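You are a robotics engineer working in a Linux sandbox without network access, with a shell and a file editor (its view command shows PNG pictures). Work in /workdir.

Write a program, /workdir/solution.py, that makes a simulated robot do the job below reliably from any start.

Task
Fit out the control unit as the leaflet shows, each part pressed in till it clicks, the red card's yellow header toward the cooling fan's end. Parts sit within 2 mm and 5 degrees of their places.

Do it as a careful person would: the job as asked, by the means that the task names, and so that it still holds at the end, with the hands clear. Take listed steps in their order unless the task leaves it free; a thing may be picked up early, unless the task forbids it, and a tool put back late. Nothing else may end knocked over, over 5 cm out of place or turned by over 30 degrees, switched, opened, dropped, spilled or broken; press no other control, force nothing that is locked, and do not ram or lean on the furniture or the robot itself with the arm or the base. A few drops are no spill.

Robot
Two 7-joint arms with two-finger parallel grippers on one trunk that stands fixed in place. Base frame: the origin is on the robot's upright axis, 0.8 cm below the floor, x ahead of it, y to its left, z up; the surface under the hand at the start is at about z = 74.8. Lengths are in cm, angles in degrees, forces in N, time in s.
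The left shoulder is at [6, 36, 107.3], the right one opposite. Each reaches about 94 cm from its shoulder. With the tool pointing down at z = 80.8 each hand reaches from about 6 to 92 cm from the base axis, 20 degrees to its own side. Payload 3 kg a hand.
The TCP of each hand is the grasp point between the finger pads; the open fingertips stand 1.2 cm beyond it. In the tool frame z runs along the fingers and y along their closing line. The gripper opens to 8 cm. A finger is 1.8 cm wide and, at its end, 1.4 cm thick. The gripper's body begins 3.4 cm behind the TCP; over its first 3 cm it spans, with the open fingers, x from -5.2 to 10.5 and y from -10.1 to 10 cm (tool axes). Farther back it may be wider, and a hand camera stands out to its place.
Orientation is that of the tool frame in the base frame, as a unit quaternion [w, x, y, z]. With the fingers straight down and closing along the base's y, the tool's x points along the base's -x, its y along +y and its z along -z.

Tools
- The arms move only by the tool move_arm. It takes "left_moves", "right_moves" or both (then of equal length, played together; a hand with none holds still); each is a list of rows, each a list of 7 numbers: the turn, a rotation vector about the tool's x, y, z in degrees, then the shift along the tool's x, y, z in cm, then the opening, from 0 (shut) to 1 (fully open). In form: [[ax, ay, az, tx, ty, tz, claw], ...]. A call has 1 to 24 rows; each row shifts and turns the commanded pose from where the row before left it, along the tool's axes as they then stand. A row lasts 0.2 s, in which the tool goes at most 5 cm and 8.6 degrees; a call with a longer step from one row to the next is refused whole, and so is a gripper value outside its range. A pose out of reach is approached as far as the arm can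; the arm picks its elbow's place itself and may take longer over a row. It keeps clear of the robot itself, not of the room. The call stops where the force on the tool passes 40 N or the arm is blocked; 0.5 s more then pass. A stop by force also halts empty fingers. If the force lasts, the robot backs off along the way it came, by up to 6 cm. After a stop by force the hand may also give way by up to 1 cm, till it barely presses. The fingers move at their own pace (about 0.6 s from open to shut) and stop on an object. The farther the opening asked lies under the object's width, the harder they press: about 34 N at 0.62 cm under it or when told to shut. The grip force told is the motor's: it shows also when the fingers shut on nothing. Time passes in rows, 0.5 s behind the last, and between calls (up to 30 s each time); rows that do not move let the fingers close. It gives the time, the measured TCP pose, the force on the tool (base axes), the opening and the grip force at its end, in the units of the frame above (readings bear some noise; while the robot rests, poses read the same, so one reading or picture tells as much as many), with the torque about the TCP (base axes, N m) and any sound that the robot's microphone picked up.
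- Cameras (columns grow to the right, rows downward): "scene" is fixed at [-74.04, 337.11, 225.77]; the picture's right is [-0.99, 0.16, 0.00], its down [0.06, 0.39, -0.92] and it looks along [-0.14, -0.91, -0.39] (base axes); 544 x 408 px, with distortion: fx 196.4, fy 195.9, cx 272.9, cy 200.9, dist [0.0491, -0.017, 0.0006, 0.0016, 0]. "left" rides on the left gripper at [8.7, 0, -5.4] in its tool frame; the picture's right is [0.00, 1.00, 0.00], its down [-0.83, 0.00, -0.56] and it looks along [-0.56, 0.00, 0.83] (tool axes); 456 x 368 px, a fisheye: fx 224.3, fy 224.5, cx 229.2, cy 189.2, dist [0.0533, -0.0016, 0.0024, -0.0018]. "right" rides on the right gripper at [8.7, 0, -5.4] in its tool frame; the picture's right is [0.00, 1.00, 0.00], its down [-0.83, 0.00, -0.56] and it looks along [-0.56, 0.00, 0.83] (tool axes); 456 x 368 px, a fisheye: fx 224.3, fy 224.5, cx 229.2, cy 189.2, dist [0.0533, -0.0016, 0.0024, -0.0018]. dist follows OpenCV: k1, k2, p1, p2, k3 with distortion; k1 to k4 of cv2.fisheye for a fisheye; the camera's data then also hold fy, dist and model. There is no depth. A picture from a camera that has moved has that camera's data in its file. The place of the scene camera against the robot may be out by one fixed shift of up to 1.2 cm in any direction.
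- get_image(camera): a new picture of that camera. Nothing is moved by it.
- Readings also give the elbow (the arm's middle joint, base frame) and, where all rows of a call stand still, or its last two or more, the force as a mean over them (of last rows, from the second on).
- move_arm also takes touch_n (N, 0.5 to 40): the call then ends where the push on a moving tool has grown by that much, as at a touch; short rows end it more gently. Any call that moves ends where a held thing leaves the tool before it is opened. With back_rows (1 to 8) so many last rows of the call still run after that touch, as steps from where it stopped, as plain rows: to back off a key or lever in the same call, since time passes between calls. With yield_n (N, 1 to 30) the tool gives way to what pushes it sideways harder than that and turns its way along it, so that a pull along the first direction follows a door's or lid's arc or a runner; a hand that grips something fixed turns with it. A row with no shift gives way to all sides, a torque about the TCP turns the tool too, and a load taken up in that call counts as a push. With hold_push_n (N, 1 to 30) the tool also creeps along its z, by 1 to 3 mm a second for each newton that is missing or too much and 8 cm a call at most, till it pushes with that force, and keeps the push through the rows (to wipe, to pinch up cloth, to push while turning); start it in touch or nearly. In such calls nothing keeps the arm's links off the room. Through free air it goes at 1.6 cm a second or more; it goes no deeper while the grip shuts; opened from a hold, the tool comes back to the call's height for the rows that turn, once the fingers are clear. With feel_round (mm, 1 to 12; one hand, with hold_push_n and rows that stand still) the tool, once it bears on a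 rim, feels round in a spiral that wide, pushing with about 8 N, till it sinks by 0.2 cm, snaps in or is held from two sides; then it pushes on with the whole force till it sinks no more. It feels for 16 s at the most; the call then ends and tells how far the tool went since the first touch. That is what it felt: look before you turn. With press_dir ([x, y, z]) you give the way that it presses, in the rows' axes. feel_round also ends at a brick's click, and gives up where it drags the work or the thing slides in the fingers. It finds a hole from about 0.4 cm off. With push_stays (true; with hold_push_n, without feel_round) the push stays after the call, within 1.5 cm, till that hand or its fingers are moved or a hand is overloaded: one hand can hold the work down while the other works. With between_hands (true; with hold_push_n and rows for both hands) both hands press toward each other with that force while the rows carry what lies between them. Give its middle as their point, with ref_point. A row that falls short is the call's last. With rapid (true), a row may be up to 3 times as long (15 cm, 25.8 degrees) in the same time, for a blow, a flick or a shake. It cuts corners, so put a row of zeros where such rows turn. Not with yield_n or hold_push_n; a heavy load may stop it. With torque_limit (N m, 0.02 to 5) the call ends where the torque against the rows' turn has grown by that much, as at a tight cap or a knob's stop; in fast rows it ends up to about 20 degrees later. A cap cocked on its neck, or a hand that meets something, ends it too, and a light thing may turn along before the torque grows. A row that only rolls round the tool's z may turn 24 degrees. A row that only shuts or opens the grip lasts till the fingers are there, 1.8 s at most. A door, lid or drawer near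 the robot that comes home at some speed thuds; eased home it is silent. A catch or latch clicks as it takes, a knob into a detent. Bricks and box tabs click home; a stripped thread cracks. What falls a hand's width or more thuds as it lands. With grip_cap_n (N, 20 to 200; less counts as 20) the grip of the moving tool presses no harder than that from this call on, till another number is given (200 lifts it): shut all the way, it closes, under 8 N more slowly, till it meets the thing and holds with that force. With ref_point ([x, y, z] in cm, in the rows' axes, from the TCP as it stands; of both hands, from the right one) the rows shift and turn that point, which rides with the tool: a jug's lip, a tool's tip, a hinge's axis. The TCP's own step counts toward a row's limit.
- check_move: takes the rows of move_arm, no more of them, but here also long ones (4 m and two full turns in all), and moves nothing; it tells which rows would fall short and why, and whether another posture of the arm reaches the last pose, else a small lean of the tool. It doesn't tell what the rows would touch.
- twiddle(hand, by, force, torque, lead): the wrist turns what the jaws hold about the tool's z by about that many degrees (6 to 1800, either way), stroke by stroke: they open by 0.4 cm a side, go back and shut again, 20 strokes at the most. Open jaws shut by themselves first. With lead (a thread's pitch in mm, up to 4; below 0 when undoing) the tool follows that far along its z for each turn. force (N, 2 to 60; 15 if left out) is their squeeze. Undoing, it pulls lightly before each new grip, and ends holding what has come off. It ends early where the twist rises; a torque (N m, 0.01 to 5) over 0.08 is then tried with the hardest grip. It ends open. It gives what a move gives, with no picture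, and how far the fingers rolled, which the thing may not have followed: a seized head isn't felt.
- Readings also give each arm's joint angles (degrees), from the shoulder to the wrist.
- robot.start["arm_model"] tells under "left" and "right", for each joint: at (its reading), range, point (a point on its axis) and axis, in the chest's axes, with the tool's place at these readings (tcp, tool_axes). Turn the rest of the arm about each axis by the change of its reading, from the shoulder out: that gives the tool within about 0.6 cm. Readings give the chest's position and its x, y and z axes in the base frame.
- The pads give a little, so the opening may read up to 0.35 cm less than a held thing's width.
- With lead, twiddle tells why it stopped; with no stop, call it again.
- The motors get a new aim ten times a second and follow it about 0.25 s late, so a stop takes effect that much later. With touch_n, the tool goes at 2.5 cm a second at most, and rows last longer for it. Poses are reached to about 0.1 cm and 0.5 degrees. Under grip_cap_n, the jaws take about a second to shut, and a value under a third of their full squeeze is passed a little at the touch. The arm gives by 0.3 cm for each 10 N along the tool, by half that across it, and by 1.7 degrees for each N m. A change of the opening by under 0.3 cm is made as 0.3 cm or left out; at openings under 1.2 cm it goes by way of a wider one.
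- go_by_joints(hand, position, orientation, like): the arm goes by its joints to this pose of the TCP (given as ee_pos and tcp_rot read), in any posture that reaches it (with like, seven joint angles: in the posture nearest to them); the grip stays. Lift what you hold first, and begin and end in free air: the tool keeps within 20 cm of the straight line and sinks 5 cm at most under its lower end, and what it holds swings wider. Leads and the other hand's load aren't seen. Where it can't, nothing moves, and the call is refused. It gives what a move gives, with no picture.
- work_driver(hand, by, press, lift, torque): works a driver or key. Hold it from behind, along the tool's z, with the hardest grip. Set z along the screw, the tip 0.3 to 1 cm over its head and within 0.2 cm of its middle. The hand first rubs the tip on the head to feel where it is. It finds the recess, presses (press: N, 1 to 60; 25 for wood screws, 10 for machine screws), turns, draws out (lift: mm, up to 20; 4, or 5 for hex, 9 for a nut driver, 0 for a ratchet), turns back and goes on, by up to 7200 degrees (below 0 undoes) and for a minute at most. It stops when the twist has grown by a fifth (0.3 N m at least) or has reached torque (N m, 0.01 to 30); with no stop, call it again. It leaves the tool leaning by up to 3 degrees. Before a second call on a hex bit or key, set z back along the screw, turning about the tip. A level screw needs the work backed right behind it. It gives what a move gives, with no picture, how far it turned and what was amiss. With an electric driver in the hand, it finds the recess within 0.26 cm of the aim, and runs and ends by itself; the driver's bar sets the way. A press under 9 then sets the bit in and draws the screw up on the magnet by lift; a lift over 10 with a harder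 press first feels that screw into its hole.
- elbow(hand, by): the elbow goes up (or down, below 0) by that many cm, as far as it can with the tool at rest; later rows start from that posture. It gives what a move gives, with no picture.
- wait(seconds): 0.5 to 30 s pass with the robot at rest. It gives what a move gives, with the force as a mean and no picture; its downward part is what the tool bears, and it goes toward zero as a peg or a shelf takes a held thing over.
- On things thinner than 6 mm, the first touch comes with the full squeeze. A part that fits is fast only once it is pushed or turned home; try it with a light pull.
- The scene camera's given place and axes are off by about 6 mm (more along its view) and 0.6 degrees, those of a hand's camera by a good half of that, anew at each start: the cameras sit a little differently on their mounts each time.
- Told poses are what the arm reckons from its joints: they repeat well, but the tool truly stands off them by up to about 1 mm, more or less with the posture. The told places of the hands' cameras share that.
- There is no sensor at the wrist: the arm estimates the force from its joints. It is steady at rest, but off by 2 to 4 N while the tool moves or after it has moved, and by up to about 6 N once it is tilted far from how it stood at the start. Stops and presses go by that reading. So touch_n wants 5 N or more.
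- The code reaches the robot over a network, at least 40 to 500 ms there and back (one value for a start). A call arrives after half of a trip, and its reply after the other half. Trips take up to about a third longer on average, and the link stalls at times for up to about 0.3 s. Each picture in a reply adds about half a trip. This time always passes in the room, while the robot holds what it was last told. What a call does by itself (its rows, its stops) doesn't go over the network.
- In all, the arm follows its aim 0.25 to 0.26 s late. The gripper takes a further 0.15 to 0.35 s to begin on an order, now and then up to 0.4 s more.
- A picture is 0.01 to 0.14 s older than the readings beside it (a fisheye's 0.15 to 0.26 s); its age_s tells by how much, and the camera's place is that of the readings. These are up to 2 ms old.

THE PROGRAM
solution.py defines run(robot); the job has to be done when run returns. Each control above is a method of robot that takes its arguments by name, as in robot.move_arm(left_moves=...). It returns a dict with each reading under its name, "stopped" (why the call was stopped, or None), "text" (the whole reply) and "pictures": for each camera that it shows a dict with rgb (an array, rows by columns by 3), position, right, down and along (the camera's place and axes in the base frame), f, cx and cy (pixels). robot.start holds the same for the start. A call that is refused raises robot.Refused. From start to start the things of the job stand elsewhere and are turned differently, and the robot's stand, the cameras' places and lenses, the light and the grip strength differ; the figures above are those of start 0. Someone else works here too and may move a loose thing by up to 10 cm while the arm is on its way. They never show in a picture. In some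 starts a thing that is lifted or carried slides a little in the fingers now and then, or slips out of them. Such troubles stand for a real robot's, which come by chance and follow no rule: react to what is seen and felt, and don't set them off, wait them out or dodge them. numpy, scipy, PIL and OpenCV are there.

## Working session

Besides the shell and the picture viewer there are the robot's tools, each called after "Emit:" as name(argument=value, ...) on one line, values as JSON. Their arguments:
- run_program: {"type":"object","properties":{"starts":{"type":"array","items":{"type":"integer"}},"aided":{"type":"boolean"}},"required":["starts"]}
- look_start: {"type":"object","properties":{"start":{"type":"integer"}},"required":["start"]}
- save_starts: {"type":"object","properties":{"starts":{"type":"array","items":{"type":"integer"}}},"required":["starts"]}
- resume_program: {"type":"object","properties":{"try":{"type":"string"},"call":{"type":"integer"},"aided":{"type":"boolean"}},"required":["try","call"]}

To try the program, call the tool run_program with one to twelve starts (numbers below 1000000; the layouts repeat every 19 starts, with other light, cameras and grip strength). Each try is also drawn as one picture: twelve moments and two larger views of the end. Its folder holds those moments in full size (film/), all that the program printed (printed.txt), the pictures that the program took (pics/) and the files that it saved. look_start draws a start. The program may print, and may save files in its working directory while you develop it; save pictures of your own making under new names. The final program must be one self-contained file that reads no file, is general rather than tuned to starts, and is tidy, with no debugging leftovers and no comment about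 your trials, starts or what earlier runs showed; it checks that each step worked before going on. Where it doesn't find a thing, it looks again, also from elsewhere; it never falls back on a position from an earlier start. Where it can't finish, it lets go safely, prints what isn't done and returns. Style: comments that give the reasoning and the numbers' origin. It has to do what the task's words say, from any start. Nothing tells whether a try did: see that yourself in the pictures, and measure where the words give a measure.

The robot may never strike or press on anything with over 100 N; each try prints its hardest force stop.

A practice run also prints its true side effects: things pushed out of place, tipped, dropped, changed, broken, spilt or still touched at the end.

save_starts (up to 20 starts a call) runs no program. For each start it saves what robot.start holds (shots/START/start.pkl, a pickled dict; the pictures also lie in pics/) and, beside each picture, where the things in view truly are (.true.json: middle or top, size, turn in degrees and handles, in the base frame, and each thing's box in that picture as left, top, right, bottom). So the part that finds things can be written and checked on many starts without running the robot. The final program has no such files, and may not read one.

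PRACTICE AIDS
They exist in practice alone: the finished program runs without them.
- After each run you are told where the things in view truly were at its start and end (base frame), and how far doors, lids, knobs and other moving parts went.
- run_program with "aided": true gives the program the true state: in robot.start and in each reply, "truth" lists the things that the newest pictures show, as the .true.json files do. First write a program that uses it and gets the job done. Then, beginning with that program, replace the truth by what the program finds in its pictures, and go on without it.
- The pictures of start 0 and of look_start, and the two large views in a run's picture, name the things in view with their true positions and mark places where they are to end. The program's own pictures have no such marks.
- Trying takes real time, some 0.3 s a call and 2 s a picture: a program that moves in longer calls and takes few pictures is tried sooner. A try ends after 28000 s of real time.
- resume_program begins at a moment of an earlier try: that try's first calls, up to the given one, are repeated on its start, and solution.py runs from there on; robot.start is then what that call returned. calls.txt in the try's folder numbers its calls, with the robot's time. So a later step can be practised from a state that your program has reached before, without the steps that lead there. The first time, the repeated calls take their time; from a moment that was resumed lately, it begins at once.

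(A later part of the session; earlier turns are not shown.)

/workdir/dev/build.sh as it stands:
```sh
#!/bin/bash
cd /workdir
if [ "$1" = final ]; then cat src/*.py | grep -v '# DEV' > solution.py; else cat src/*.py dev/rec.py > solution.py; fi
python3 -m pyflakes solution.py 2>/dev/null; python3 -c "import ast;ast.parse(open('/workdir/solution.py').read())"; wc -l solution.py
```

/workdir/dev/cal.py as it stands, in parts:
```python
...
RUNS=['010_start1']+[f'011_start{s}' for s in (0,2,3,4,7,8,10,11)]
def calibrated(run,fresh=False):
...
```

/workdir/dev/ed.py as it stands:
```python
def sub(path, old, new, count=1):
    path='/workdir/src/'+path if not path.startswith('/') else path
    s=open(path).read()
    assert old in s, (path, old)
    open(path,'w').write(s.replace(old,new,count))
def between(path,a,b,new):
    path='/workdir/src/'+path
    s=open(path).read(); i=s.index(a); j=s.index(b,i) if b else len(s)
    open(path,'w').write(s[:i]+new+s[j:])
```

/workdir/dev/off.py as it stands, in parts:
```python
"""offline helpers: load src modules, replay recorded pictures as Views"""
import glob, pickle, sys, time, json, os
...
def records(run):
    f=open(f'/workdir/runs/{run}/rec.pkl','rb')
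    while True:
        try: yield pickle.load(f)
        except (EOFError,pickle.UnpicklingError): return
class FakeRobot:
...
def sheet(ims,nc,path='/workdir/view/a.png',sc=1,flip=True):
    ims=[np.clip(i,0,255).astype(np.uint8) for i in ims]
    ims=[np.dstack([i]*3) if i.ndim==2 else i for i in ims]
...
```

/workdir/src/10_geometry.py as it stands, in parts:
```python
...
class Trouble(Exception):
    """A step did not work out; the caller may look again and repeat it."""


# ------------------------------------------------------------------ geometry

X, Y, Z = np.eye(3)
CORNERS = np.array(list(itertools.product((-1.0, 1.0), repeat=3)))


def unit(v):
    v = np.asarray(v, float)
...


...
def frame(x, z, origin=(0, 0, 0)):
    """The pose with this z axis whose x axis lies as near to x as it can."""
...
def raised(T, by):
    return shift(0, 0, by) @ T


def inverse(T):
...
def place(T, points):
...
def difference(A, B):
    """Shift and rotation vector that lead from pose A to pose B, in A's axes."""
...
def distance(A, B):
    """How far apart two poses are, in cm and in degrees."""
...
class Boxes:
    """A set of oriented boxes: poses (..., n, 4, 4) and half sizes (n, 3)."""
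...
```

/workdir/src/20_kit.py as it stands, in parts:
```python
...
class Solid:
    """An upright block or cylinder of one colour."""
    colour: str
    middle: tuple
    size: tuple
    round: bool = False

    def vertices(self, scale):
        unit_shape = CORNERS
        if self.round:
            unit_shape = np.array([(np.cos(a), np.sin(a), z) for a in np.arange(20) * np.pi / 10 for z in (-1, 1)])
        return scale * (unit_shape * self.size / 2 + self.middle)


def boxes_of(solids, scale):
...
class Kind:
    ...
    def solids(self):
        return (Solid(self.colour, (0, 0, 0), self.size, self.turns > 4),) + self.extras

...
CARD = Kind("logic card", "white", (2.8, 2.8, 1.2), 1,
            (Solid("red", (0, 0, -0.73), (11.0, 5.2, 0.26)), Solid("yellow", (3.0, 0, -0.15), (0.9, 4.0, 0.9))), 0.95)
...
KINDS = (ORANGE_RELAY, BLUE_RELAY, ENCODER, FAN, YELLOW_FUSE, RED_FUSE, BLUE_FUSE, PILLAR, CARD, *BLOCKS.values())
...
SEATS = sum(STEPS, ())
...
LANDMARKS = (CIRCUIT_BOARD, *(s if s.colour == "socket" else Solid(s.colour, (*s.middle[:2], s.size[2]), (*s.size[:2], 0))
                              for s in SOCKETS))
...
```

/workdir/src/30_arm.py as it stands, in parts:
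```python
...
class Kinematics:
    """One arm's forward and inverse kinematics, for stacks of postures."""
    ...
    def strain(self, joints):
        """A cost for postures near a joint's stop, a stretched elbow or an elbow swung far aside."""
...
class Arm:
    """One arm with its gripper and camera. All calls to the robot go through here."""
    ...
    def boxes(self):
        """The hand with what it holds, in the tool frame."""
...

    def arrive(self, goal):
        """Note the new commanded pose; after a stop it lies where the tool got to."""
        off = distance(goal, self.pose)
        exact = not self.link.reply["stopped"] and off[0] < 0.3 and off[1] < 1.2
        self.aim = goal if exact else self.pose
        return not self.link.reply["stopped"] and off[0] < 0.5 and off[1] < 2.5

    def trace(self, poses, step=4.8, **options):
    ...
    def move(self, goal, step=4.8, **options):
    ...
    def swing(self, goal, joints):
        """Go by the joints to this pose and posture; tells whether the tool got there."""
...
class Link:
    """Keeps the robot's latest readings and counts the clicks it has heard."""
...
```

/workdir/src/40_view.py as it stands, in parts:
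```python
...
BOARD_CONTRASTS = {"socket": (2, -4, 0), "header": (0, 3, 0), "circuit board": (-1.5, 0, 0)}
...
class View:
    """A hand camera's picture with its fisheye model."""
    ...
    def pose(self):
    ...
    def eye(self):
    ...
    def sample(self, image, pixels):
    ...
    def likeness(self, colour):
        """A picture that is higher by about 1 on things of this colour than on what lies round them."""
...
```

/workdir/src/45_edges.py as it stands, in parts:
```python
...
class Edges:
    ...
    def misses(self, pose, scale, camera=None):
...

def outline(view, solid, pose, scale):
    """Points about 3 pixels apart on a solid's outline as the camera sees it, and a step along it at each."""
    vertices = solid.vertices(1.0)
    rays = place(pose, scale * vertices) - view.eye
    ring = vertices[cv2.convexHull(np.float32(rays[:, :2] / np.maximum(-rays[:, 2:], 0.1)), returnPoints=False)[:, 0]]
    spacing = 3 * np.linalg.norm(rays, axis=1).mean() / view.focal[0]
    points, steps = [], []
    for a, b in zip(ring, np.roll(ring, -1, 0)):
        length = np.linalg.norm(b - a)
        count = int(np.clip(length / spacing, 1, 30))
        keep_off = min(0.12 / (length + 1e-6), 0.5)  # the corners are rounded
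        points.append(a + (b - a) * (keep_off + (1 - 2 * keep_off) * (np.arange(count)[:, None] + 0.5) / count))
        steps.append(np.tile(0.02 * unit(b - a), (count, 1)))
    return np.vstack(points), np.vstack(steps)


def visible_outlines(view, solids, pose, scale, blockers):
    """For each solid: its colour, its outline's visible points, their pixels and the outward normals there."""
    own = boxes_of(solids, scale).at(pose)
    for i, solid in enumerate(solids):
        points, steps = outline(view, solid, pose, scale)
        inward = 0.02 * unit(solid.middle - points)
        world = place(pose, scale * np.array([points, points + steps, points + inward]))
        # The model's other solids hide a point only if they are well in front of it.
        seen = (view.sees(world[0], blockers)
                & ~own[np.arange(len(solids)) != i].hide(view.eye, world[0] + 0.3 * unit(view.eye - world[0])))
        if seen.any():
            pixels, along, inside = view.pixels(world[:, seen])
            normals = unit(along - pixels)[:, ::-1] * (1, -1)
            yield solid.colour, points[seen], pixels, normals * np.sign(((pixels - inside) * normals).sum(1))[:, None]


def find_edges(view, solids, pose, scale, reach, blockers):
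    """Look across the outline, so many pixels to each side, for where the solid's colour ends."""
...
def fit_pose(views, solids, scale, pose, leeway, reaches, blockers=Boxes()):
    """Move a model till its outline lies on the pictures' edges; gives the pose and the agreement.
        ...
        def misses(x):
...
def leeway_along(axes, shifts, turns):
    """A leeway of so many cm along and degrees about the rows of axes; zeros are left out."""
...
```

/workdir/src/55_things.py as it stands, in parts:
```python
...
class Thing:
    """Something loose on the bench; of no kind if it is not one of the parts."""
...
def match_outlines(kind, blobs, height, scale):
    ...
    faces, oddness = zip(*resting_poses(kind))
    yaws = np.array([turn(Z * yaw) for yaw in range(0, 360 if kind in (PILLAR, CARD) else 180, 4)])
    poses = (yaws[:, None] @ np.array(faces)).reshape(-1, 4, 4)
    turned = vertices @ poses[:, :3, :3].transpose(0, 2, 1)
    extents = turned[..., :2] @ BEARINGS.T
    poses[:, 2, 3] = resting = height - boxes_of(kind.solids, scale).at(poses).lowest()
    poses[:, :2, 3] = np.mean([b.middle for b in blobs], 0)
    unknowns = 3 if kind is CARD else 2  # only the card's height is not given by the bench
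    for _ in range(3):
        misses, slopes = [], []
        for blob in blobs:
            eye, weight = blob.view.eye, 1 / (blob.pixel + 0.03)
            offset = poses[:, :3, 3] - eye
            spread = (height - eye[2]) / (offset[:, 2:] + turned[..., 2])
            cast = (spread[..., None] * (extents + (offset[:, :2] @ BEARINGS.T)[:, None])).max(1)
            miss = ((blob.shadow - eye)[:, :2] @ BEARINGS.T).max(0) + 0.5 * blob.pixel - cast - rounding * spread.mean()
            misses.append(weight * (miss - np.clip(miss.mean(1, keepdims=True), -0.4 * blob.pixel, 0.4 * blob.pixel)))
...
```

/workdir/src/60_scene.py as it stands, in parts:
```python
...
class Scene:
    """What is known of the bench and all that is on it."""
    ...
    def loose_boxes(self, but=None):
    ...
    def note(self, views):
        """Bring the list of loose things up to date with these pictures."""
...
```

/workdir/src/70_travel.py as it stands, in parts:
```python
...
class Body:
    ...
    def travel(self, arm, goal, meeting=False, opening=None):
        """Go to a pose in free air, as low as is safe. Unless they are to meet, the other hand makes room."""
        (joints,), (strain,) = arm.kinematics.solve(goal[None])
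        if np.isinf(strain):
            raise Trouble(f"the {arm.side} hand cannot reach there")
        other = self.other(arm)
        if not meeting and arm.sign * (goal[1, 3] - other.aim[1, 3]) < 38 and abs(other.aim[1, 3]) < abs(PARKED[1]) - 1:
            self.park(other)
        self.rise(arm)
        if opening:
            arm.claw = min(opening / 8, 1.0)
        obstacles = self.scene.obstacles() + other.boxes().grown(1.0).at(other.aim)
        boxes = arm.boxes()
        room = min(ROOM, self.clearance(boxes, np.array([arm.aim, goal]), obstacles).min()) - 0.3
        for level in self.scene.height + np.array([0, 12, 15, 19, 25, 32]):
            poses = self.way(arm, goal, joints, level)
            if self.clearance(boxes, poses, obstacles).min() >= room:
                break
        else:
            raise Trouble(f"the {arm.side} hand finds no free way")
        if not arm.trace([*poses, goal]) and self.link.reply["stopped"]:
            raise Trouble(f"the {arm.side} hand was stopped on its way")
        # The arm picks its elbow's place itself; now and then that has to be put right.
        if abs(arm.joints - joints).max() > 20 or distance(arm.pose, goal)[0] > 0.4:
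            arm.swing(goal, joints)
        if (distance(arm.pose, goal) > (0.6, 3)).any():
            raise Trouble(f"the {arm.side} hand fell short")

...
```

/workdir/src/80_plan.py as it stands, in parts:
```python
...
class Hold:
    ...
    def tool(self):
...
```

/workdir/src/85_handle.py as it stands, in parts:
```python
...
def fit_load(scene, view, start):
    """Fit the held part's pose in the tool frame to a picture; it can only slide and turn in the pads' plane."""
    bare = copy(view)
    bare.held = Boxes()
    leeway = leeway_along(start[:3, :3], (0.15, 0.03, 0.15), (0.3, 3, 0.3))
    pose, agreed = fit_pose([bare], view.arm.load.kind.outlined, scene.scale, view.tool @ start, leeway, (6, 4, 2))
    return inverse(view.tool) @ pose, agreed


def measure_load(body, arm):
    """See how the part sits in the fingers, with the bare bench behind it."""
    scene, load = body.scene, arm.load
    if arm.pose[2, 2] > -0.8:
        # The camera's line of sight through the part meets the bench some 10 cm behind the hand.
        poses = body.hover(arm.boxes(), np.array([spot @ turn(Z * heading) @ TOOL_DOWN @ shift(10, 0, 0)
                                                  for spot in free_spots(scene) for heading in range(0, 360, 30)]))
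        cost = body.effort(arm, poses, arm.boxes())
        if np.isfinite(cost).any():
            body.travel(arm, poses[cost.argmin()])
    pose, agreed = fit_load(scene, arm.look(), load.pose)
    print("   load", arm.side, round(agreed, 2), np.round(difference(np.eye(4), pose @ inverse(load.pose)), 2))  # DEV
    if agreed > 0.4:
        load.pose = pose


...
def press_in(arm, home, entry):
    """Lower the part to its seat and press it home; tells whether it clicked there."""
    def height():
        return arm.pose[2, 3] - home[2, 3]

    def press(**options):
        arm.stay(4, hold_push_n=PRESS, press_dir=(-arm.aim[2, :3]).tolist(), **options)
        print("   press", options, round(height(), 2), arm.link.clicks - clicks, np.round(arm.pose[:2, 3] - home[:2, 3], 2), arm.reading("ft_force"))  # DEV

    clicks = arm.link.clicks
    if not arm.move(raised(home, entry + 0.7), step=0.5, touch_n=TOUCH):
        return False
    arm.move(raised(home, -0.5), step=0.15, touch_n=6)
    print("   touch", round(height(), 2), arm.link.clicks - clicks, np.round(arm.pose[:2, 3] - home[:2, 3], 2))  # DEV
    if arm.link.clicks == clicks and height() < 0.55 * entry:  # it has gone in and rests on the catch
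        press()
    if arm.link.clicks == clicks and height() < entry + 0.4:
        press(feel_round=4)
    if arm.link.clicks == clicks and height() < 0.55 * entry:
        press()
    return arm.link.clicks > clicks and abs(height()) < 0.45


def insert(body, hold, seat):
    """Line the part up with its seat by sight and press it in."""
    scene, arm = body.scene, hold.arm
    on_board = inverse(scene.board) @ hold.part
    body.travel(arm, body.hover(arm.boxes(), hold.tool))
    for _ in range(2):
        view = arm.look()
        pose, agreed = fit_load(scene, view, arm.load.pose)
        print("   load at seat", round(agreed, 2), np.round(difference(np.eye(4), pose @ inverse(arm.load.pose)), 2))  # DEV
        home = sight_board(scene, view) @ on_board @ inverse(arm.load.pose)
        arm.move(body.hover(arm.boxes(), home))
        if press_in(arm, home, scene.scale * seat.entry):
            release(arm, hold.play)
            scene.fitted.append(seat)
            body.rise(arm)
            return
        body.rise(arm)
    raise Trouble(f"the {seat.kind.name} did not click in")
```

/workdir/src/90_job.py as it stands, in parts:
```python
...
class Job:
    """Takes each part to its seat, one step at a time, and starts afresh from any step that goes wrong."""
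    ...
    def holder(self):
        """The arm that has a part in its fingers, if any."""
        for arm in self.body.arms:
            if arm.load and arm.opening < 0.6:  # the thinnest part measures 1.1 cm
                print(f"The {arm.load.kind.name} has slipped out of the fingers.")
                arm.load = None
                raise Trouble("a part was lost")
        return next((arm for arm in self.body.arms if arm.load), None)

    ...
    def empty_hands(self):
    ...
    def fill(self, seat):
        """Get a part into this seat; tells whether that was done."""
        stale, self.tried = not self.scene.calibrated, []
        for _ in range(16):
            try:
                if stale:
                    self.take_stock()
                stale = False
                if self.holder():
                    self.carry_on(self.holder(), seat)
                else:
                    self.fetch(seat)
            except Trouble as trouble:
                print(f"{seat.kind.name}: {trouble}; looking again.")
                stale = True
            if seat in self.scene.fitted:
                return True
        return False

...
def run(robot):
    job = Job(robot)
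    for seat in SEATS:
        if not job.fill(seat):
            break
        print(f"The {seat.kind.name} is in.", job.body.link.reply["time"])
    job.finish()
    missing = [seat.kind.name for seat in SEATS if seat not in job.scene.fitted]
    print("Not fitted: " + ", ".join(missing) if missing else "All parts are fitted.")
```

```bash
cd /workdir && cat > dev/rec.py <<'EOF'


# DEV: record all calls
import pickle as _pk, time as _tm, builtins as _bi
_log=open('log.txt','w'); _state={}
def print(*a,**k):
    n=_state['rec']._n if 'rec' in _state else 0
    _bi.print(f'[{n}]',*a,file=_log,flush=True)
    if not str(a[0]).startswith('   ') and ' is in.' not in str(a[0]): _bi.print(f'[{n}]',*a)
class _Rec:
    def __init__(s,r):
        s._r=r; s.start=r.start; s.Refused=r.Refused; s._f=open('rec.pkl','wb'); _pk.dump(('start',{},r.start),s._f); s._n=0; _state['rec']=s
    def __getattr__(s,n):
        def f(**k):
            s._n+=1
            try: out=getattr(s._r,n)(**k)
            except s._r.Refused as e:
                _pk.dump((n,k,str(e)),s._f); print('REFUSED',n,str(e)[:200]); raise
            keep=out
            if n=='get_image' and 'job' in _state:
                j=_state['job']; sc=j.scene; a=[a for a in j.body.arms if a.side==k['camera']][0]
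                keep=dict(out,dev=dict(mount=np.array(a.mount),palette=a.palette,board=sc.board,scale=sc.scale,fitted=[SEATS.index(x) for x in sc.fitted],
                    load=a.load and (KINDS.index(a.load.kind),a.load.pose),things=[(t.kind and KINDS.index(t.kind),t.pose,t.boxes.halves) for t in sc.things]))
            _pk.dump((n,k,keep),s._f); s._f.flush()
            if out.get('heard') and out['heard']!='snap': print('HEARD',out['heard'])
            if out.get('stopped') and not k.get('touch_n') and not k.get('hold_push_n'): print('STOP',out['stopped'][:150])
            return out
        return f
_init=Job.__init__
def _hook(self,robot):
    _init(self,robot); _state['job']=self
Job.__init__=_hook
_run=run
def run(robot):
    t=_tm.process_time()
    _run(_Rec(robot))
    print('cpu',round(_tm.process_time()-t))
EOF
cat > dev/calls.py <<'EOF'
exec(open('/workdir/dev/off.py').read())
run,a,b=sys.argv[1],int(sys.argv[2]),int(sys.argv[3])
for i,(n,k,r) in enumerate(records(run)):
    if i>b: break
    if i<a: continue
    if isinstance(r,str): print(i,n,'REFUSED',r[:100]); continue
    if n=='get_image': print(i,'image',k['camera']); continue
    h='left' if 'left_moves' in k or k.get('hand')=='left' else 'right'
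    rows=k.get(h+'_moves',[])
    print(i,n[:4],h[0],len(rows),{x:y for x,y in k.items() if x in('touch_n','hold_push_n','feel_round')},'t',r['time'],r[h+'_ee_pos'],'F',r[h+'_ft_force'],'o',r[h+'_opening'],r.get('heard') or '',(r['stopped'] or '')[:110])
EOF
cat runs/012_start0/calls.txt | sed -n 70,110p | cut -c1-100 | head -5; python3 dev/calls.py 012_start0 46 104
```

```text
70 142.2 s get_image
71 145.6 s move_arm
72 147.2 s go_by_joints
73 147.5 s get_image
74 148.6 s move_arm
46 move r 4 {} t 88.3 [31.99, -53.96, 103.95] F [1.4, 0.4, -0.6] o 7.99  
47 move l 10 {} t 91.0 [58.14, 38.35, 88.25] F [1.1, 1.4, -1.5] o 7.99  
48 go_b l 0 {} t 92.8 [58.17, 38.46, 88.34] F [0.2, 1.8, -1.8] o 7.99  
49 image left
50 move l 18 {} t 97.8 [65.78, 38.47, 88.3] F [0.2, 0.8, -1.5] o 7.99  
51 image left
52 move l 18 {} t 103.7 [61.57, 43.67, 83.87] F [0.9, 1.3, -1.3] o 4.19  
53 image left
54 move l 1 {} t 105.0 [61.57, 43.67, 83.85] F [0.9, 1.3, -1.2] o 4.19  
55 move l 16 {'touch_n': 8} t 109.0 [61.61, 43.65, 76.29] F [0.7, 1.1, -1.4] o 4.19  
56 move l 1 {} t 110.3 [61.62, 43.66, 76.31] F [1.0, 1.2, -1.5] o 3.0  
57 move l 4 {} t 111.9 [61.59, 43.67, 84.09] F [0.4, 1.3, -2.9] o 3.0  
58 image left
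59 move l 19 {} t 117.2 [50.99, -29.41, 87.79] F [-2.3, 1.6, -0.9] o 3.0  
60 move r 16 {} t 121.6 [50.99, -39.99, 97.58] F [-0.1, 0.2, -1.7] o 4.19  
61 go_b r 0 {} t 124.9 [51.05, -40.08, 97.62] F [2.3, 0.8, 0.0] o 4.19  
62 move r 3 {} t 126.2 [51.03, -33.6, 91.34] F [0.8, -0.5, -0.6] o 4.19  
63 move r 6 {'touch_n': 8} t 128.2 [50.99, -31.45, 89.22] F [0.5, 0.5, -0.7] o 4.19  
64 move r 1 {} t 130.0 [51.04, -31.46, 89.24] F [2.3, -0.1, -0.1] o 2.9  
65 move l 1 {} t 131.2 [51.07, -29.33, 87.83] F [-1.9, 1.6, 0.0] o 4.19  
66 move l 4 {} t 132.8 [50.97, -22.2, 94.79] F [-1.5, -1.6, -1.1] o 4.19  
67 move l 20 {} t 137.5 [32.02, 53.98, 104.01] F [0.6, 0.9, -1.3] o 4.19  
68 go_b l 0 {} t 139.1 [32.02, 54.01, 104.03] F [0.7, 1.2, -1.8] o 4.19  
69 move r 10 {} t 141.9 [56.97, -43.0, 86.41] F [0.4, 1.1, -1.7] o 2.9  
70 image right
71 move r 11 {} t 145.6 [55.36, -1.92, 86.58] F [1.3, 0.6, -1.8] o 2.9  
72 go_b r 0 {} t 147.2 [55.42, -1.97, 86.6] F [1.0, 0.3, -1.4] o 2.9  
73 image right
74 move r 1 {} t 148.6 [55.41, -1.95, 86.59] F [0.9, 0.3, -1.4] o 2.9  
75 move r 9 {'touch_n': 8} t 151.2 [55.37, -1.95, 82.31] F [0.7, 0.7, -1.0] o 2.9  
76 move r 14 {'touch_n': 6} t 153.8 [55.34, -1.99, 81.39] F [0.6, 0.0, 0.1] o 2.9  stopped in row 9 (right hand): the force on the tool changed by as much as was asked; the commanded pose now l
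77 move r 4 {'hold_push_n': 30, 'feel_round': 4} t 158.9 [55.39, -1.69, 80.63] F [1.0, 0.4, -1.5] o 2.9 snap stopped in row 4 (right hand): it sank and bears again, or is held from two sides; the commanded pose is now t
78 move r 1 {} t 160.1 [55.39, -1.69, 80.63] F [1.0, 0.8, -1.4] o 4.12  
79 move r 2 {} t 161.2 [55.43, -1.71, 83.8] F [0.7, 0.4, -1.1] o 4.12  
80 move r 16 {} t 165.7 [32.06, -53.93, 104.07] F [1.1, 0.9, -1.7] o 4.12  
81 move l 18 {} t 170.1 [48.8, 27.65, 88.25] F [-0.1, 0.5, 0.1] o 4.19  
82 go_b l 0 {} t 171.7 [48.8, 27.61, 88.28] F [-0.1, 0.2, -0.2] o 4.19  
83 image left
84 move l 14 {} t 175.9 [40.77, 31.39, 88.35] F [1.0, 0.6, -2.1] o 4.19  
85 image left
86 move l 12 {} t 180.1 [31.97, 54.0, 104.06] F [0.5, 0.6, -1.4] o 4.19  
87 go_b l 0 {} t 181.9 [32.02, 54.03, 104.01] F [-0.1, 0.7, -0.8] o 4.19  
88 move r 24 {} t 187.5 [43.37, 30.04, 83.83] F [0.9, 0.4, -0.4] o 4.12  
89 move r 1 {} t 188.4 [43.42, 30.01, 83.79] F [-0.1, 0.0, -0.3] o 4.12  
90 image right
91 move r 1 {} t 189.7 [43.55, 29.99, 83.82] F [0.5, 1.1, -1.7] o 4.12  
92 move r 16 {'touch_n': 8} t 193.7 [43.52, 30.04, 76.28] F [1.5, -0.9, -1.0] o 4.12  
93 move r 1 {} t 195.0 [43.53, 30.05, 76.31] F [1.8, -1.0, -1.0] o 3.0  
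94 move r 4 {} t 196.6 [43.51, 30.03, 84.06] F [1.7, -0.2, -1.2] o 3.0  
95 image right
96 move r 18 {} t 201.7 [51.07, -30.67, 87.74] F [0.7, 0.7, -1.5] o 3.0  
97 go_b r 0 {} t 203.7 [50.98, -30.57, 87.56] F [0.4, 0.3, -1.3] o 3.0  
98 move l 19 {} t 208.3 [50.91, -20.1, 97.59] F [-1.4, 1.3, -0.1] o 4.19  
99 go_b l 0 {} t 210.0 [51.02, -20.11, 97.58] F [-2.3, 0.4, -0.2] o 4.19  
100 move l 3 {} t 211.4 [51.06, -26.47, 91.23] F [-0.9, 1.0, 0.2] o 4.19  
101 move l 6 {'touch_n': 8} t 213.4 [51.01, -28.6, 89.06] F [-0.8, 0.7, 0.0] o 4.19  
102 move l 1 {} t 215.2 [50.97, -28.6, 89.06] F [-3.2, 1.3, 0.3] o 2.9  
103 move r 1 {} t 216.3 [50.99, -30.59, 87.55] F [1.5, 1.0, -2.1] o 4.19  
104 move r 4 {} t 217.9 [51.02, -37.72, 94.75] F [1.0, 0.8, -1.7] o 4.19  
```

```bash
cd /workdir && python3 dev/calls.py 012_start0 105 124; cat > dev/pics.py <<'EOF'
exec(open('/workdir/dev/off.py').read())
# pics.py run ncols scale idx... : pictures with the board and load models drawn on
def dev_views(run,want=None):
    rs=records(run); start=next(rs)[2]; link=Link(FakeRobot(start))
    for i,(n,k,r) in enumerate(rs,1):
        if isinstance(r,str): continue
        if n!='get_image': link.reply=r; continue
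        if want is not None and i>max(want): return
        if want is not None and i not in want: continue
        cur=link.reply; link.reply=start; a=Arm(link,k['camera']); link.reply=cur
        d=r.get('dev'); sc=Scene()
        if d:
            a.mount,a.palette=d['mount'],d['palette']; sc.board,sc.scale=d['board'],d['scale']; sc.fitted=[SEATS[j] for j in d['fitted']]
            if d['load']: kd=KINDS[d['load'][0]]; a.load=Thing(kd,d['load'][1],boxes_of(kd.solids,sc.scale),{})
            sc.things=[Thing(None if t[0] is None else KINDS[t[0]],t[1],Boxes([np.eye(4)],t[2]) if t[0] is None else boxes_of(KINDS[t[0]].solids,sc.scale),{}) for t in d['things']]
        v=View(r['pictures'][k['camera']],a); v.index=i; v.truth=r.get('truth',[]); v.scene=sc
        yield v
def overlay(v,sc=1,dots=True):
    im=cv2.resize(np.clip(v.rgb,0,255).astype(np.uint8),None,fx=sc,fy=sc,interpolation=cv2.INTER_CUBIC); s=v.scene; b=copy(v); b.held=Boxes()
    def draw(view,solids,pose,col):
        for _,_,px,_ in visible_outlines(view,solids,pose,s.scale,Boxes()):
            for p in px: cv2.circle(im,tuple(np.round((p+.5)*sc-.5).astype(int).tolist()),0 if sc<2 else 1,col,-1)
    if dots and v.arm.palette is not None:
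        draw(v,LANDMARKS,s.board,(255,255,0))
        if v.arm.load: draw(b,v.arm.load.kind.outlined,v.tool@v.arm.load.pose,(255,0,255))
        for t in s.things:
            if t.kind: draw(v,t.kind.outlined,t.pose,(0,255,255))
    im=np.ascontiguousarray(im[::-1,::-1]); cv2.putText(im,str(v.index),(4,18),0,.6,(255,255,255),2)
    return im
if __name__=='__main__' and len(sys.argv)>4:
    sheet([overlay(v,float(sys.argv[3])) for v in dev_views(sys.argv[1],[int(x) for x in sys.argv[4:]])],int(sys.argv[2]),flip=False)
EOF
python3 dev/pics.py 012_start0 3 1.2 58 70 73 108 111 115
```

```text
105 move r 16 {} t 221.9 [31.98, -54.04, 103.96] F [1.3, 1.1, -0.7] o 4.19  
106 move l 9 {} t 224.5 [41.99, -1.96, 86.49] F [0.9, 1.0, -1.7] o 2.9  
107 go_b l 0 {} t 226.0 [42.01, -1.94, 86.46] F [1.1, 2.1, -1.3] o 2.9  
108 image left
109 move l 6 {} t 228.7 [56.19, 3.08, 86.6] F [-0.4, 1.0, -0.3] o 2.9  
110 image left
111 move l 1 {} t 230.2 [56.17, 3.06, 86.6] F [-0.5, 1.0, -0.3] o 2.9  
112 move l 9 {'touch_n': 8} t 231.8 [56.2, 3.08, 84.2] F [0.5, 1.5, -0.2] o 0.0  stopped in row 6 (left hand): the held thing left the tool; the commanded pose is now the measured one
113 move l 1 {} t 232.7 [56.16, 3.08, 86.61] F [1.5, 1.7, -1.6] o 0.0  
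114 image left
115 move l 1 {} t 234.1 [56.18, 3.07, 86.59] F [1.5, 1.6, -1.4] o 0.0  
116 move l 9 {'touch_n': 8} t 236.7 [56.18, 3.05, 82.4] F [-0.1, 1.8, -0.4] o 0.0  
117 move l 14 {'touch_n': 6} t 239.8 [56.28, 3.08, 81.02] F [0.7, 1.5, 0.1] o 0.0  stopped in row 12 (left hand): the force on the tool changed by as much as was asked; the commanded pose now l
118 move l 4 {'hold_push_n': 30} t 241.5 [56.29, 3.08, 80.99] F [-7.8, 9.2, 29.3] o 0.0  
119 move l 4 {'hold_push_n': 30, 'feel_round': 4} t 255.6 [56.2, 4.39, 80.31] F [2.4, 1.5, 1.9] o 0.0  stopped in row 4 (left hand): it sank and bears again, or is held from two sides; the commanded pose is now th
120 move l 4 {'hold_push_n': 30} t 257.1 [56.29, 4.37, 80.3] F [-5.3, 8.1, 29.2] o 0.0  
121 move l 3 {} t 258.5 [56.26, 4.33, 85.29] F [0.6, 1.5, -1.4] o 0.0  
122 move l 1 {} t 260.4 [56.25, 4.37, 85.36] F [0.4, 1.3, -1.5] o 7.99  
123 move r 1 {} t 261.8 [31.99, -54.01, 103.97] F [1.4, 0.3, -0.5] o 7.99  
124 move l 15 {} t 265.7 [46.82, 46.02, 104.51] F [1.1, 2.1, -0.8] o 7.99  
```

```bash
cd /workdir && python3 dev/pics.py 012_start0 3 1.15 58 70 73 108 110 114
```

```text
(no output)
```

View /workdir/view/a.png

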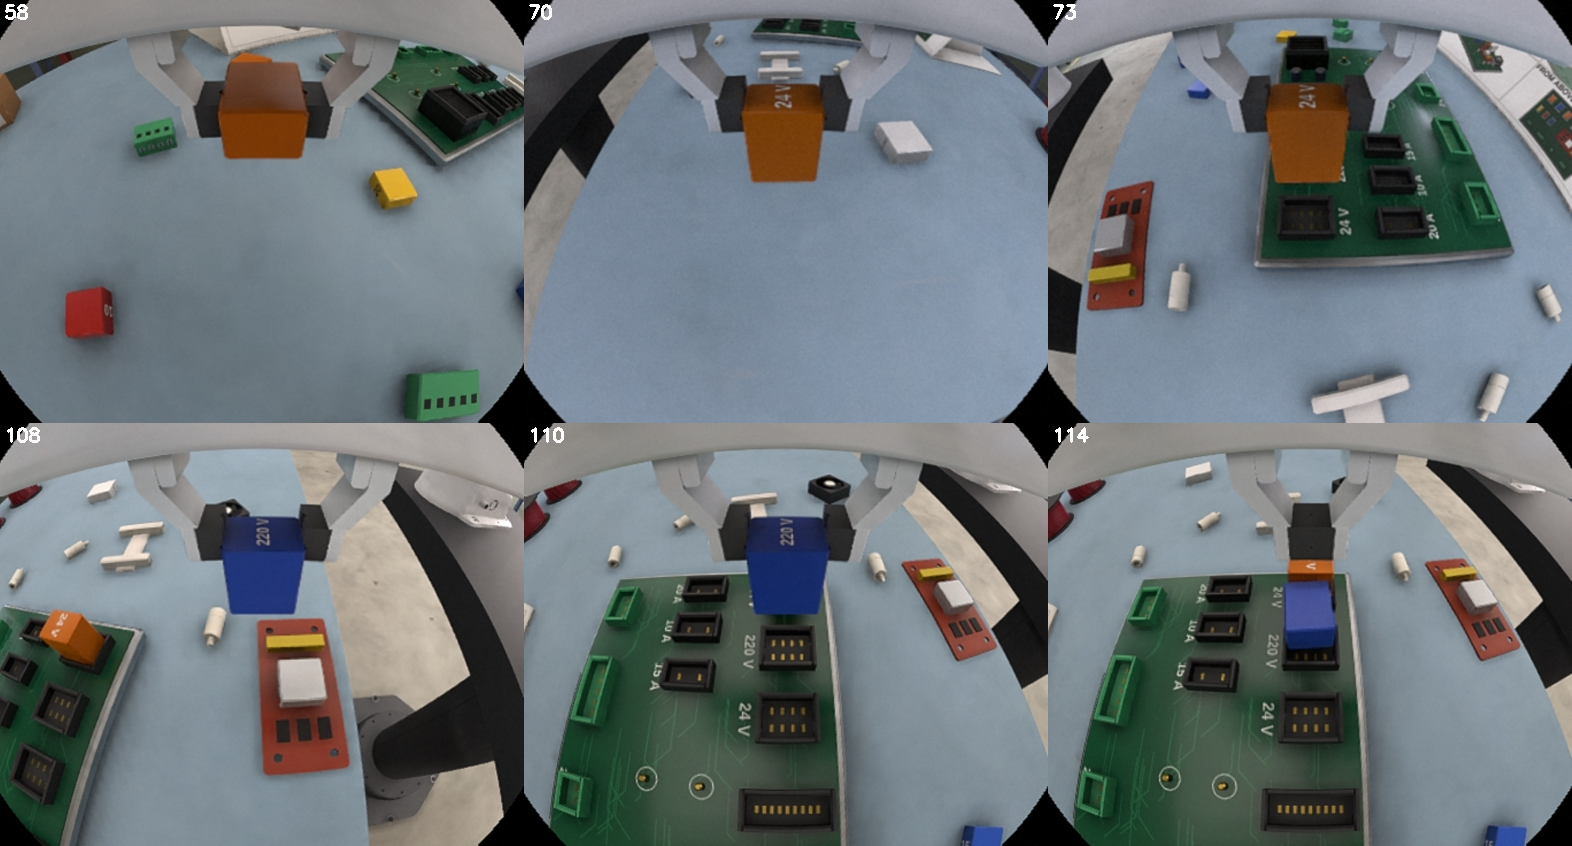

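```bash
cd /workdir && python3 - <<'EOF'
exec(open('/workdir/dev/ed.py').read())
between('45_edges.py','        profile = np.mean','        strong = ','''        profile, colours = (np.mean([view.sample(image, across + k * beside) for k in (-1, 0, 1)], 0)
                            for image in (view.likeness(colour), view.rgb))
        fall = -2 * gaussian_filter1d(profile, 1.3, axis=1, order=1)  # per pixel
        left, middle, right = fall[:, :-2], fall[:, 1:-1], fall[:, 2:]
        peaks = middle * (middle >= left) * (middle > right) * (abs(offsets[1:-1]) <= reach)
        rows, best = np.arange(len(points)), (peaks * np.exp(-0.5 * (offsets[1:-1] / (1.2 * reach)) ** 2)).argmax(1)
        a, b, c = left[rows, best], middle[rows, best], right[rows, best]
        offset = offsets[1 + best] + 0.25 * (a - c) / np.minimum(a - 2 * b + c, -1e-6)
        # The likeness is not linear in the colours, which shifts its edges; the colours themselves tell just where they lie.
        change = gaussian_filter1d(colours, 1.0, axis=1, order=1)
        for _ in range(RGB):
            near = np.exp(-0.5 * ((offsets - offset[:, None]) / 1.3) ** 2)
            step = np.einsum("nm,nmc->nc", near, change)
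            weights = near * np.maximum(np.einsum("nmc,nc->nm", change, step), 0) ** 2 + 1e-9 * near
            offset = weights @ offsets / weights.sum(1)
''')
EOF
cat > dev/t20.py <<'EOF'
exec(open('/workdir/dev/cal.py').read())
res={}
for run in RUNS:
    if run=='011_start3': continue
    RGB=0
    sc,arms,views,truth=calibrated(run)
    for v in views[20:]:
        sc.things=[]; sc.note([v])
        for t in sc.things:
            if not t.kind or t.kind is CARD or np.linalg.norm(t.pose[:3,3]-v.eye)>21 or t.misfits[t.kind]>1: continue
            row=[]
            for RGB in (0,2):
                p,a=fit_pose([v],t.kind.outlined,sc.scale,t.pose,leeway_along(t.pose[:3,:3],(.5,.5,0),(0,0,6)),(4,2),sc.loose_boxes(t))
                e=find_edges(v,t.kind.outlined,p,sc.scale,2,sc.loose_boxes(t)); m=e.misses(p,sc.scale)
                row+=[np.median(m) if len(m) else 0,a]
            res.setdefault(t.kind.name,[]).append(row)
for k,r in res.items():
    r=np.array(r); print(k.ljust(22),len(r),'mean',r.mean(0),'sd',r.std(0))
EOF
python3 dev/t20.py
```

```text
board pillar           131 mean [-0.23  0.84  0.18  0.79] sd [0.18 0.1  0.17 0.1 ]
encoder module         17 mean [0.13 0.96 0.44 0.87] sd [0.24 0.06 0.15 0.11]
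5-way terminal block   37 mean [0.44 0.76 0.34 0.87] sd [0.26 0.12 0.14 0.08]
cooling fan            19 mean [0.41 0.85 0.28 0.88] sd [0.12 0.04 0.11 0.05]
blue relay             34 mean [0.46 0.83 0.44 0.84] sd [0.21 0.13 0.13 0.1 ]
4-way terminal block   40 mean [0.46 0.75 0.34 0.86] sd [0.2  0.11 0.13 0.09]
3-way terminal block   29 mean [0.5  0.74 0.36 0.87] sd [0.16 0.12 0.13 0.08]
2-way terminal block   37 mean [0.46 0.76 0.31 0.88] sd [0.16 0.11 0.12 0.08]
red fuse               30 mean [0.68 0.61 0.54 0.75] sd [0.24 0.12 0.17 0.11]
blue fuse              27 mean [0.3  0.87 0.36 0.87] sd [0.22 0.13 0.1  0.1 ]
orange relay           72 mean [0.47 0.78 0.44 0.83] sd [0.21 0.12 0.11 0.08]
yellow fuse            30 mean [0.45 0.82 0.53 0.76] sd [0.22 0.12 0.25 0.13]/workdir/src/45_edges.py:69: RuntimeWarning: invalid value encountered in divide
  offset = weights @ offsets / weights.sum(1)
```

```bash
cd /workdir && python3 - <<'EOF'
exec(open('/workdir/dev/ed.py').read())
between('45_edges.py','        a, b, c = left[rows','        # The likeness','''        offset = offsets[1 + best]
''')
sub('45_edges.py','range(RGB)','range(3)')
between('45_edges.py','def outline(','def visible_outlines','''def outline(view, solid, pose, scale):
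    """Points about 3 pixels apart on a solid's outline as the camera sees it, and the outward direction at each."""
    eye = place(inverse(pose), view.eye) / scale
    vertices = replace(solid, size=np.array(solid.size) - 2 * solid.bevel).vertices(1.0)
    rays = (vertices - eye) @ frame(Z + 0.3 * X, solid.middle - eye)[:3, :3]
    ring = vertices[cv2.convexHull(np.float32(rays[:, :2] / np.maximum(rays[:, 2:], 0.1)), returnPoints=False)[:, 0]]
    spacing = 3 * np.linalg.norm(rays, axis=1).mean() / view.focal[0]
    points, outwards = [], []
    for a, b in zip(ring, np.roll(ring, -1, 0)):
        length = np.linalg.norm(b - a)
        count = int(np.clip(length / spacing, 1, 30))
        keep_off = min(0.08 / (length + 1e-6), 0.5)  # blur rounds the corners
        outward = unit(np.cross(b - a, a - eye))
        along = keep_off + (1 - 2 * keep_off) * (np.arange(count)[:, None] + 0.5) / count
        points.append(a + (b - a) * along + solid.bevel * outward)
        outwards.append(np.tile([0.02 * outward, 0.02 * unit(b - a)], (count, 1, 1)))
    return np.vstack(points), *np.vstack(outwards).transpose(1, 0, 2)


''')
sub('45_edges.py','''and the outward direction at each."""''','''with steps outward and along it."""''')
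sub('45_edges.py','points, outwards = [], []','points, steps = [], []')
sub('45_edges.py','outwards.append','steps.append')
sub('45_edges.py','np.vstack(outwards)','np.vstack(steps)')
sub('45_edges.py','''        points, steps = outline(view, solid, pose, scale)
        inward = 0.02 * unit(solid.middle - points)
        world = place(pose, scale * np.array([points, points + steps, points + inward]))
''','''        points, outward, along = outline(view, solid, pose, scale)
        world = place(pose, scale * np.array([points, points + along, points - outward]))
''')
sub('20_kit.py','''    round: bool = False
''','''    round: bool = False
    bevel: float = 0.0  # the radius of its edges
''')
sub('20_kit.py','''(Solid(self.colour, (0, 0, 0), self.size, self.turns > 4),)''','''(Solid(self.colour, (0, 0, 0), self.size, self.turns > 4, BEV),)''')
EOF
sed -i 's/for RGB in (0,2):/for BEV in (0,.1,.15):/; s/    RGB=0/    BEV=0.1/' dev/t20.py; python3 dev/t20.py
```

```text
board pillar           131 mean [0.21 0.77 0.14 0.78 0.11 0.77] sd [0.19 0.11 0.21 0.11 0.21 0.1 ]
encoder module         17 mean [ 0.47  0.84  0.11  0.92 -0.07  0.93] sd [0.15 0.12 0.1  0.08 0.12 0.08]
5-way terminal block   37 mean [ 0.35  0.87  0.01  0.94 -0.18  0.94] sd [0.13 0.07 0.11 0.07 0.13 0.07]
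cooling fan            19 mean [ 0.26  0.88 -0.14  0.91 -0.3   0.91] sd [0.12 0.04 0.12 0.03 0.13 0.06]
blue relay             34 mean [ 0.45  0.83  0.13  0.96 -0.06  0.96] sd [0.13 0.11 0.09 0.06 0.11 0.06]
4-way terminal block   40 mean [ 0.34  0.85  0.03  0.94 -0.15  0.94] sd [0.12 0.08 0.09 0.06 0.12 0.08]
3-way terminal block   29 mean [ 0.35  0.87  0.02  0.96 -0.15  0.96] sd [0.13 0.08 0.11 0.04 0.11 0.04]
2-way terminal block   37 mean [ 0.3   0.86  0.02  0.95 -0.15  0.94] sd [0.11 0.08 0.13 0.04 0.11 0.04]
red fuse               30 mean [0.52 0.76 0.23 0.95 0.03 0.96] sd [0.17 0.11 0.12 0.07 0.12 0.05]
blue fuse              27 mean [ 0.38  0.86  0.12  0.98 -0.06  0.98] sd [0.09 0.1  0.12 0.04 0.12 0.03]
orange relay           72 mean [ 0.45  0.83  0.16  0.98 -0.02  0.98] sd [0.11 0.08 0.09 0.04 0.1  0.04]
yellow fuse            30 mean [0.55 0.74 0.22 0.94 0.04 0.95] sd [0.28 0.13 0.14 0.09 0.14 0.09]
```

```bash
cd /workdir && sed -i 's/self.turns > 4, BEV)/self.turns > 4, 0.12)/' src/20_kit.py && cat > dev/t27.py <<'EOF'
exec(open('/workdir/dev/cal.py').read())
for run in RUNS:
    if run=='011_start3': continue
    old=pickle.load(open(f'/workdir/runs/{run}/cal.pkl','rb'))
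    sc,arms,views,truth=calibrated(run,fresh=True)
    ch=[t for t in truth if 'chassis' in t['name']][0]
    ds=[];bias={}
    for v in views[8:]:
        if np.linalg.norm(v.eye[:2]-sc.board[:2,3])>20: continue
        p,a=fit_pose([v],LANDMARKS,sc.scale,sc.board,leeway_along(np.eye(3),(.5,.5,.1),(0,0,1)),(5,3,2))
        ds.append([*difference(sc.board,p)[[0,1,2,5]],a])
        for name,ss in(('pcb',LANDMARKS[:1]),('sock',[s for s in LANDMARKS[:5]+LANDMARKS[6:] if s.colour=='socket']),('sink',LANDMARKS[5:6]),('head',LANDMARKS[-4:])):
            bias.setdefault(name,[]).extend(find_edges(v,ss,p,sc.scale,2,Boxes()).misses(p,sc.scale))
    ds=np.array(ds)
    print(run,'S %.4f old %.4f true %.3f'%(sc.scale,old[1],ch['size'][0]/30),'dh %.2f'%(sc.height-ch['foot_top_z'][0]),'sd',ds.std(0)[:4].round(3),'ag',ds[:,4].mean().round(2),{k:round(float(np.median(b)),2) for k,b in bias.items()})
EOF
python3 dev/t27.py
```

```text
010_start1 S 1.0791 old 1.0784 true 1.080 dh -0.03 sd [0.08 0.03 0.04 0.1 ] ag 0.86 {'pcb': -0.06, 'sock': 0.07, 'sink': 0.07, 'head': 0.18}
011_start0 S 1.0775 old 1.0755 true 1.073 dh -0.02 sd [0.04 0.05 0.02 0.05] ag 0.74 {'pcb': -0.18, 'sock': 0.06, 'sink': -0.04, 'head': 0.02}
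011_start2 S 0.9624 old 0.9616 true 0.960 dh -0.01 sd [0.03 0.03 0.05 0.09] ag 0.82 {'pcb': -0.06, 'sock': 0.14, 'sink': 0.04, 'head': 0.01}
011_start4 S 1.0758 old 1.0757 true 1.077 dh -0.11 sd [0.04 0.03 0.02 0.1 ] ag 0.74 {'pcb': -0.08, 'sock': 0.12, 'sink': 0.1, 'head': 0.14}
011_start7 S 1.0014 old 1.0002 true 1.003 dh 0.02 sd [0.02 0.04 0.03 0.06] ag 0.78 {'pcb': -0.11, 'sock': 0.11, 'sink': 0.1, 'head': 0.05}
011_start8 S 0.9860 old 0.9860 true 0.983 dh 0.00 sd [0.07 0.05 0.04 0.06] ag 0.71 {'pcb': -0.09, 'sock': 0.15, 'sink': 0.19, 'head': 0.07}
011_start10 S 0.9601 old 0.9596 true 0.960 dh -0.06 sd [0.03 0.03 0.04 0.06] ag 0.84 {'pcb': -0.12, 'sock': 0.07, 'sink': 0.15, 'head': 0.06}
011_start11 S 1.0666 old 1.0658 true 1.063 dh -0.03 sd [0.03 0.02 0.02 0.1 ] ag 0.61 {'pcb': -0.11, 'sock': 0.07, 'sink': 0.1, 'head': 0.01}
```

```bash
cd /workdir && python3 - <<'EOF'
exec(open('/workdir/dev/ed.py').read())
sub('45_edges.py','''        # The likeness is not linear in the colours, which shifts its edges; the colours themselves tell just where they lie.
        change = gaussian_filter1d(colours, 1.0, axis=1, order=1)
''','''        # A part's likeness is not linear in the colours, which shifts its edges; the colours tell just where they lie.
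        change = gaussian_filter1d(profile[..., None] if colour in BOARD_CONTRASTS else colours, 1.0, axis=1, order=1)
''')
EOF
python3 dev/t27.py; python3 - <<'EOF'
exec(open('/workdir/dev/off.py').read())
# joints before/after the elbow resets
prev=None
for i,(n,k,r) in enumerate(records('012_start0')):
    if isinstance(r,str) or n=='get_image': continue
    if i==0: K={h:Kinematics(r,h) for h in('left','right')}; print(K['left'].low,K['left'].high)
    if n=='go_by_joints' and i<125:
        h=k['hand']; a=np.array(prev[h+'_joint angles']); b=np.array(r[h+'_joint angles'])
        print(i,h[0],a.round(0),b.round(0),K[h].strain(a).round(1),K[h].strain(b).round(1),prev[h+'_elbow'],r[h+'_elbow'])
    prev=r
EOF
```

```text
010_start1 S 1.0785 old 1.0791 true 1.080 dh -0.00 sd [0.07 0.04 0.04 0.09] ag 0.93 {'pcb': -0.01, 'sock': 0.04, 'sink': 0.09, 'head': 0.16}
011_start0 S 1.0757 old 1.0775 true 1.073 dh -0.02 sd [0.03 0.04 0.02 0.05] ag 0.82 {'pcb': -0.11, 'sock': 0.01, 'sink': 0.0, 'head': -0.0}
011_start2 S 0.9614 old 0.9624 true 0.960 dh -0.00 sd [0.03 0.03 0.05 0.07] ag 0.94 {'pcb': 0.01, 'sock': 0.08, 'sink': 0.08, 'head': -0.04}
011_start4 S 1.0755 old 1.0758 true 1.077 dh -0.09 sd [0.04 0.03 0.02 0.09] ag 0.82 {'pcb': -0.04, 'sock': 0.09, 'sink': 0.11, 'head': 0.09}
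011_start7 S 1.0003 old 1.0014 true 1.003 dh 0.03 sd [0.02 0.04 0.03 0.07] ag 0.87 {'pcb': -0.06, 'sock': 0.06, 'sink': 0.12, 'head': 0.01}
011_start8 S 0.9860 old 0.9860 true 0.983 dh 0.03 sd [0.07 0.06 0.05 0.07] ag 0.8 {'pcb': -0.01, 'sock': 0.09, 'sink': 0.16, 'head': -0.04}
011_start10 S 0.9595 old 0.9601 true 0.960 dh -0.05 sd [0.03 0.03 0.04 0.06] ag 0.92 {'pcb': -0.03, 'sock': 0.05, 'sink': 0.15, 'head': -0.01}
011_start11 S 1.0657 old 1.0666 true 1.063 dh -0.01 sd [0.03 0.03 0.01 0.08] ag 0.7 {'pcb': -0.03, 'sock': 0.08, 'sink': 0.13, 'head': -0.02}
[-164.  -99. -164.    6. -164.  -33. -209.] [164.  99. 164. 174. 164. 179. 119.]
22 l [ 12.  32.  30. 103. -52.  65. -51.] [ 32.  29.   7. 104. -40.  59. -57.] 0.0 0.0 [27.6, 27.21, 130.2] [24.5, 23.4, 131.1]
27 l [   6.   50.   28.   70.  -19.   83. -167.] [  18.   46.    8.   70.   -4.   82. -174.] 0.0 0.0 [34.3, 29.4, 122.29] [32.8, 26.0, 123.09]
32 r [ 28.  44.  24.  81. -39.  63. 107.] [ 44.  41.   3.  82. -24.  58.  99.] 0.8 0.0 [28.4, -20.02, 124.91] [25.09, -17.0, 125.8]
39 r [ 41.  59.  20.  54. -45.  86. -56.] [ 52.  57.  -1.  55. -27.  81. -62.] 0.5 0.4 [27.72, -13.6, 116.99] [25.49, -11.8, 117.4]
48 l [ 22.  12. -21. 140.  51.  18. -76.] [ -6.  11.   6. 141.  39.  14. -68.] 0.0 0.0 [20.29, 33.51, 136.6] [20.09, 36.69, 136.79]
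61 r [  73.  -39.  -90.  138.    7.   55. -108.] [  -3.    2.  -18.  134.   46.   71. -137.] 2.5 0.0 [8.09, -57.4, 131.9] [14.69, -38.9, 138.7]
68 l [-44. -42.  10. 161.   7.  61. -41.] [-22. -42. -12. 161.  -9.  61. -27.] 0.7 0.7 [-3.7, 24.6, 136.29] [-8.7, 31.8, 136.21]
72 r [ 44.  26.  -9. 116.   5.  40. -49.] [ 22.  26.  13. 115. -11.  40. -38.] 0.0 0.0 [22.18, -22.41, 132.18] [24.9, -26.3, 132.09]
82 l [  27.    5.  -21.  143.   30.   44. -137.] [   3.    5.    3.  143.   27.   44. -135.] 0.0 0.0 [16.79, 33.71, 137.99] [16.9, 34.98, 138.1]
87 l [-54. -43.  19. 160.  14.  62. -47.] [-22. -42. -12. 161.  -9.  61. -27.] 0.6 0.7 [-1.3, 21.58, 135.7] [-8.7, 31.81, 136.2]
97 r [ -42.   13.   36.  141.   53.   49. -139.] [  -8.   11.    2.  140.   59.   54. -143.] 0.0 0.0 [19.4, -41.38, 136.58] [19.99, -37.6, 136.8]
99 l [ 41.  26.  10. 106.  64.  26. -95.] [ 16.  31.  38. 108.  41.  17. -82.] 0.0 0.0 [21.21, 21.01, 132.02] [25.7, 25.1, 130.9]
107 l [ 46.  16.   0. 133.  -0.  32. -43.] [ 25.  17.  21. 133. -11.  32. -36.] 0.0 0.0 [17.29, 24.19, 135.6] [19.69, 26.41, 135.4]
```

```bash
cd /workdir && python3 - <<'EOF'
exec(open('/workdir/dev/ed.py').read())
sub('30_arm.py','''        self.aim = goal if exact else self.pose
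''','''        self.aim = goal if exact else self.pose
        self.check_load()
''')
sub('30_arm.py','''    def arrive(self, goal):''','''    def check_load(self):
        if self.load and self.opening < 0.6:  # the thinnest part measures 1.1 cm
            lost, self.load = self.load, None
            raise Slip(lost.kind, place(self.pose, lost.pose[:3, 3]))

    def arrive(self, goal):''')
sub('10_geometry.py','''repeat it."""
''','''repeat it."""


class Slip(Trouble):
    """A part fell out of the fingers at this point."""

    def __init__(self, kind, point):
        super().__init__(f"the {kind.name} slipped out of the fingers")
        self.kind, self.point = kind, point
''')
between('90_job.py','        for arm in self.body.arms:\n            if arm.load and','        return next(','''        for arm in self.body.arms:
            arm.check_load()
''')
between('70_travel.py','        # The arm picks its elbow','        if (distance(arm.pose','''        # The arm picks its elbow's place itself; now and then that has to be put right, in which it may sink by 5 cm.
        if arm.kinematics.strain(arm.joints) > strain + 1.5 or (distance(arm.pose, goal) > (0.4, 2)).any():
            arm.move(raised(arm.aim, 5))
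            arm.swing(raised(goal, 5), joints)
            arm.move(goal)
''')
sub('85_handle.py','(0.15, 0.03, 0.15), (0.3, 3, 0.3)','(0.1, 0.03, 0.1), (0.3, 2, 0.3)')
sub('85_handle.py','''np.round(difference(np.eye(4), pose @ inverse(load.pose)), 2))  # DEV''','''np.round(pose[:3, 3] - load.pose[:3, 3], 2), np.round(difference(np.eye(4), pose @ inverse(load.pose))[3:], 1))  # DEV''')
sub('85_handle.py','''np.round(difference(np.eye(4), pose @ inverse(arm.load.pose)), 2))  # DEV''','''np.round(pose[:3, 3] - arm.load.pose[:3, 3], 2), np.round(difference(np.eye(4), pose @ inverse(arm.load.pose))[3:], 1))  # DEV''')
sub('85_handle.py','''np.round(arm.pose[:2, 3] - home[:2, 3], 2), arm''','''np.round(difference(home, arm.pose)[:2], 2), arm''')
sub('85_handle.py','''np.round(arm.pose[:2, 3] - home[:2, 3], 2))''','''np.round(difference(home, arm.pose), 2))''')
sub('90_job.py','''        if not job.fill(seat):
            break
''','''        if not job.fill(seat):
            print("FAILED", seat.kind.name); job.empty_hands(); continue  # DEV
            break
''')
sub('90_job.py','''                stale = True
''','''                stale = True
                if "in sight" in str(trouble): return False  # DEV
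''')
EOF
dev/build.sh
```

```text
1826 solution.py
```

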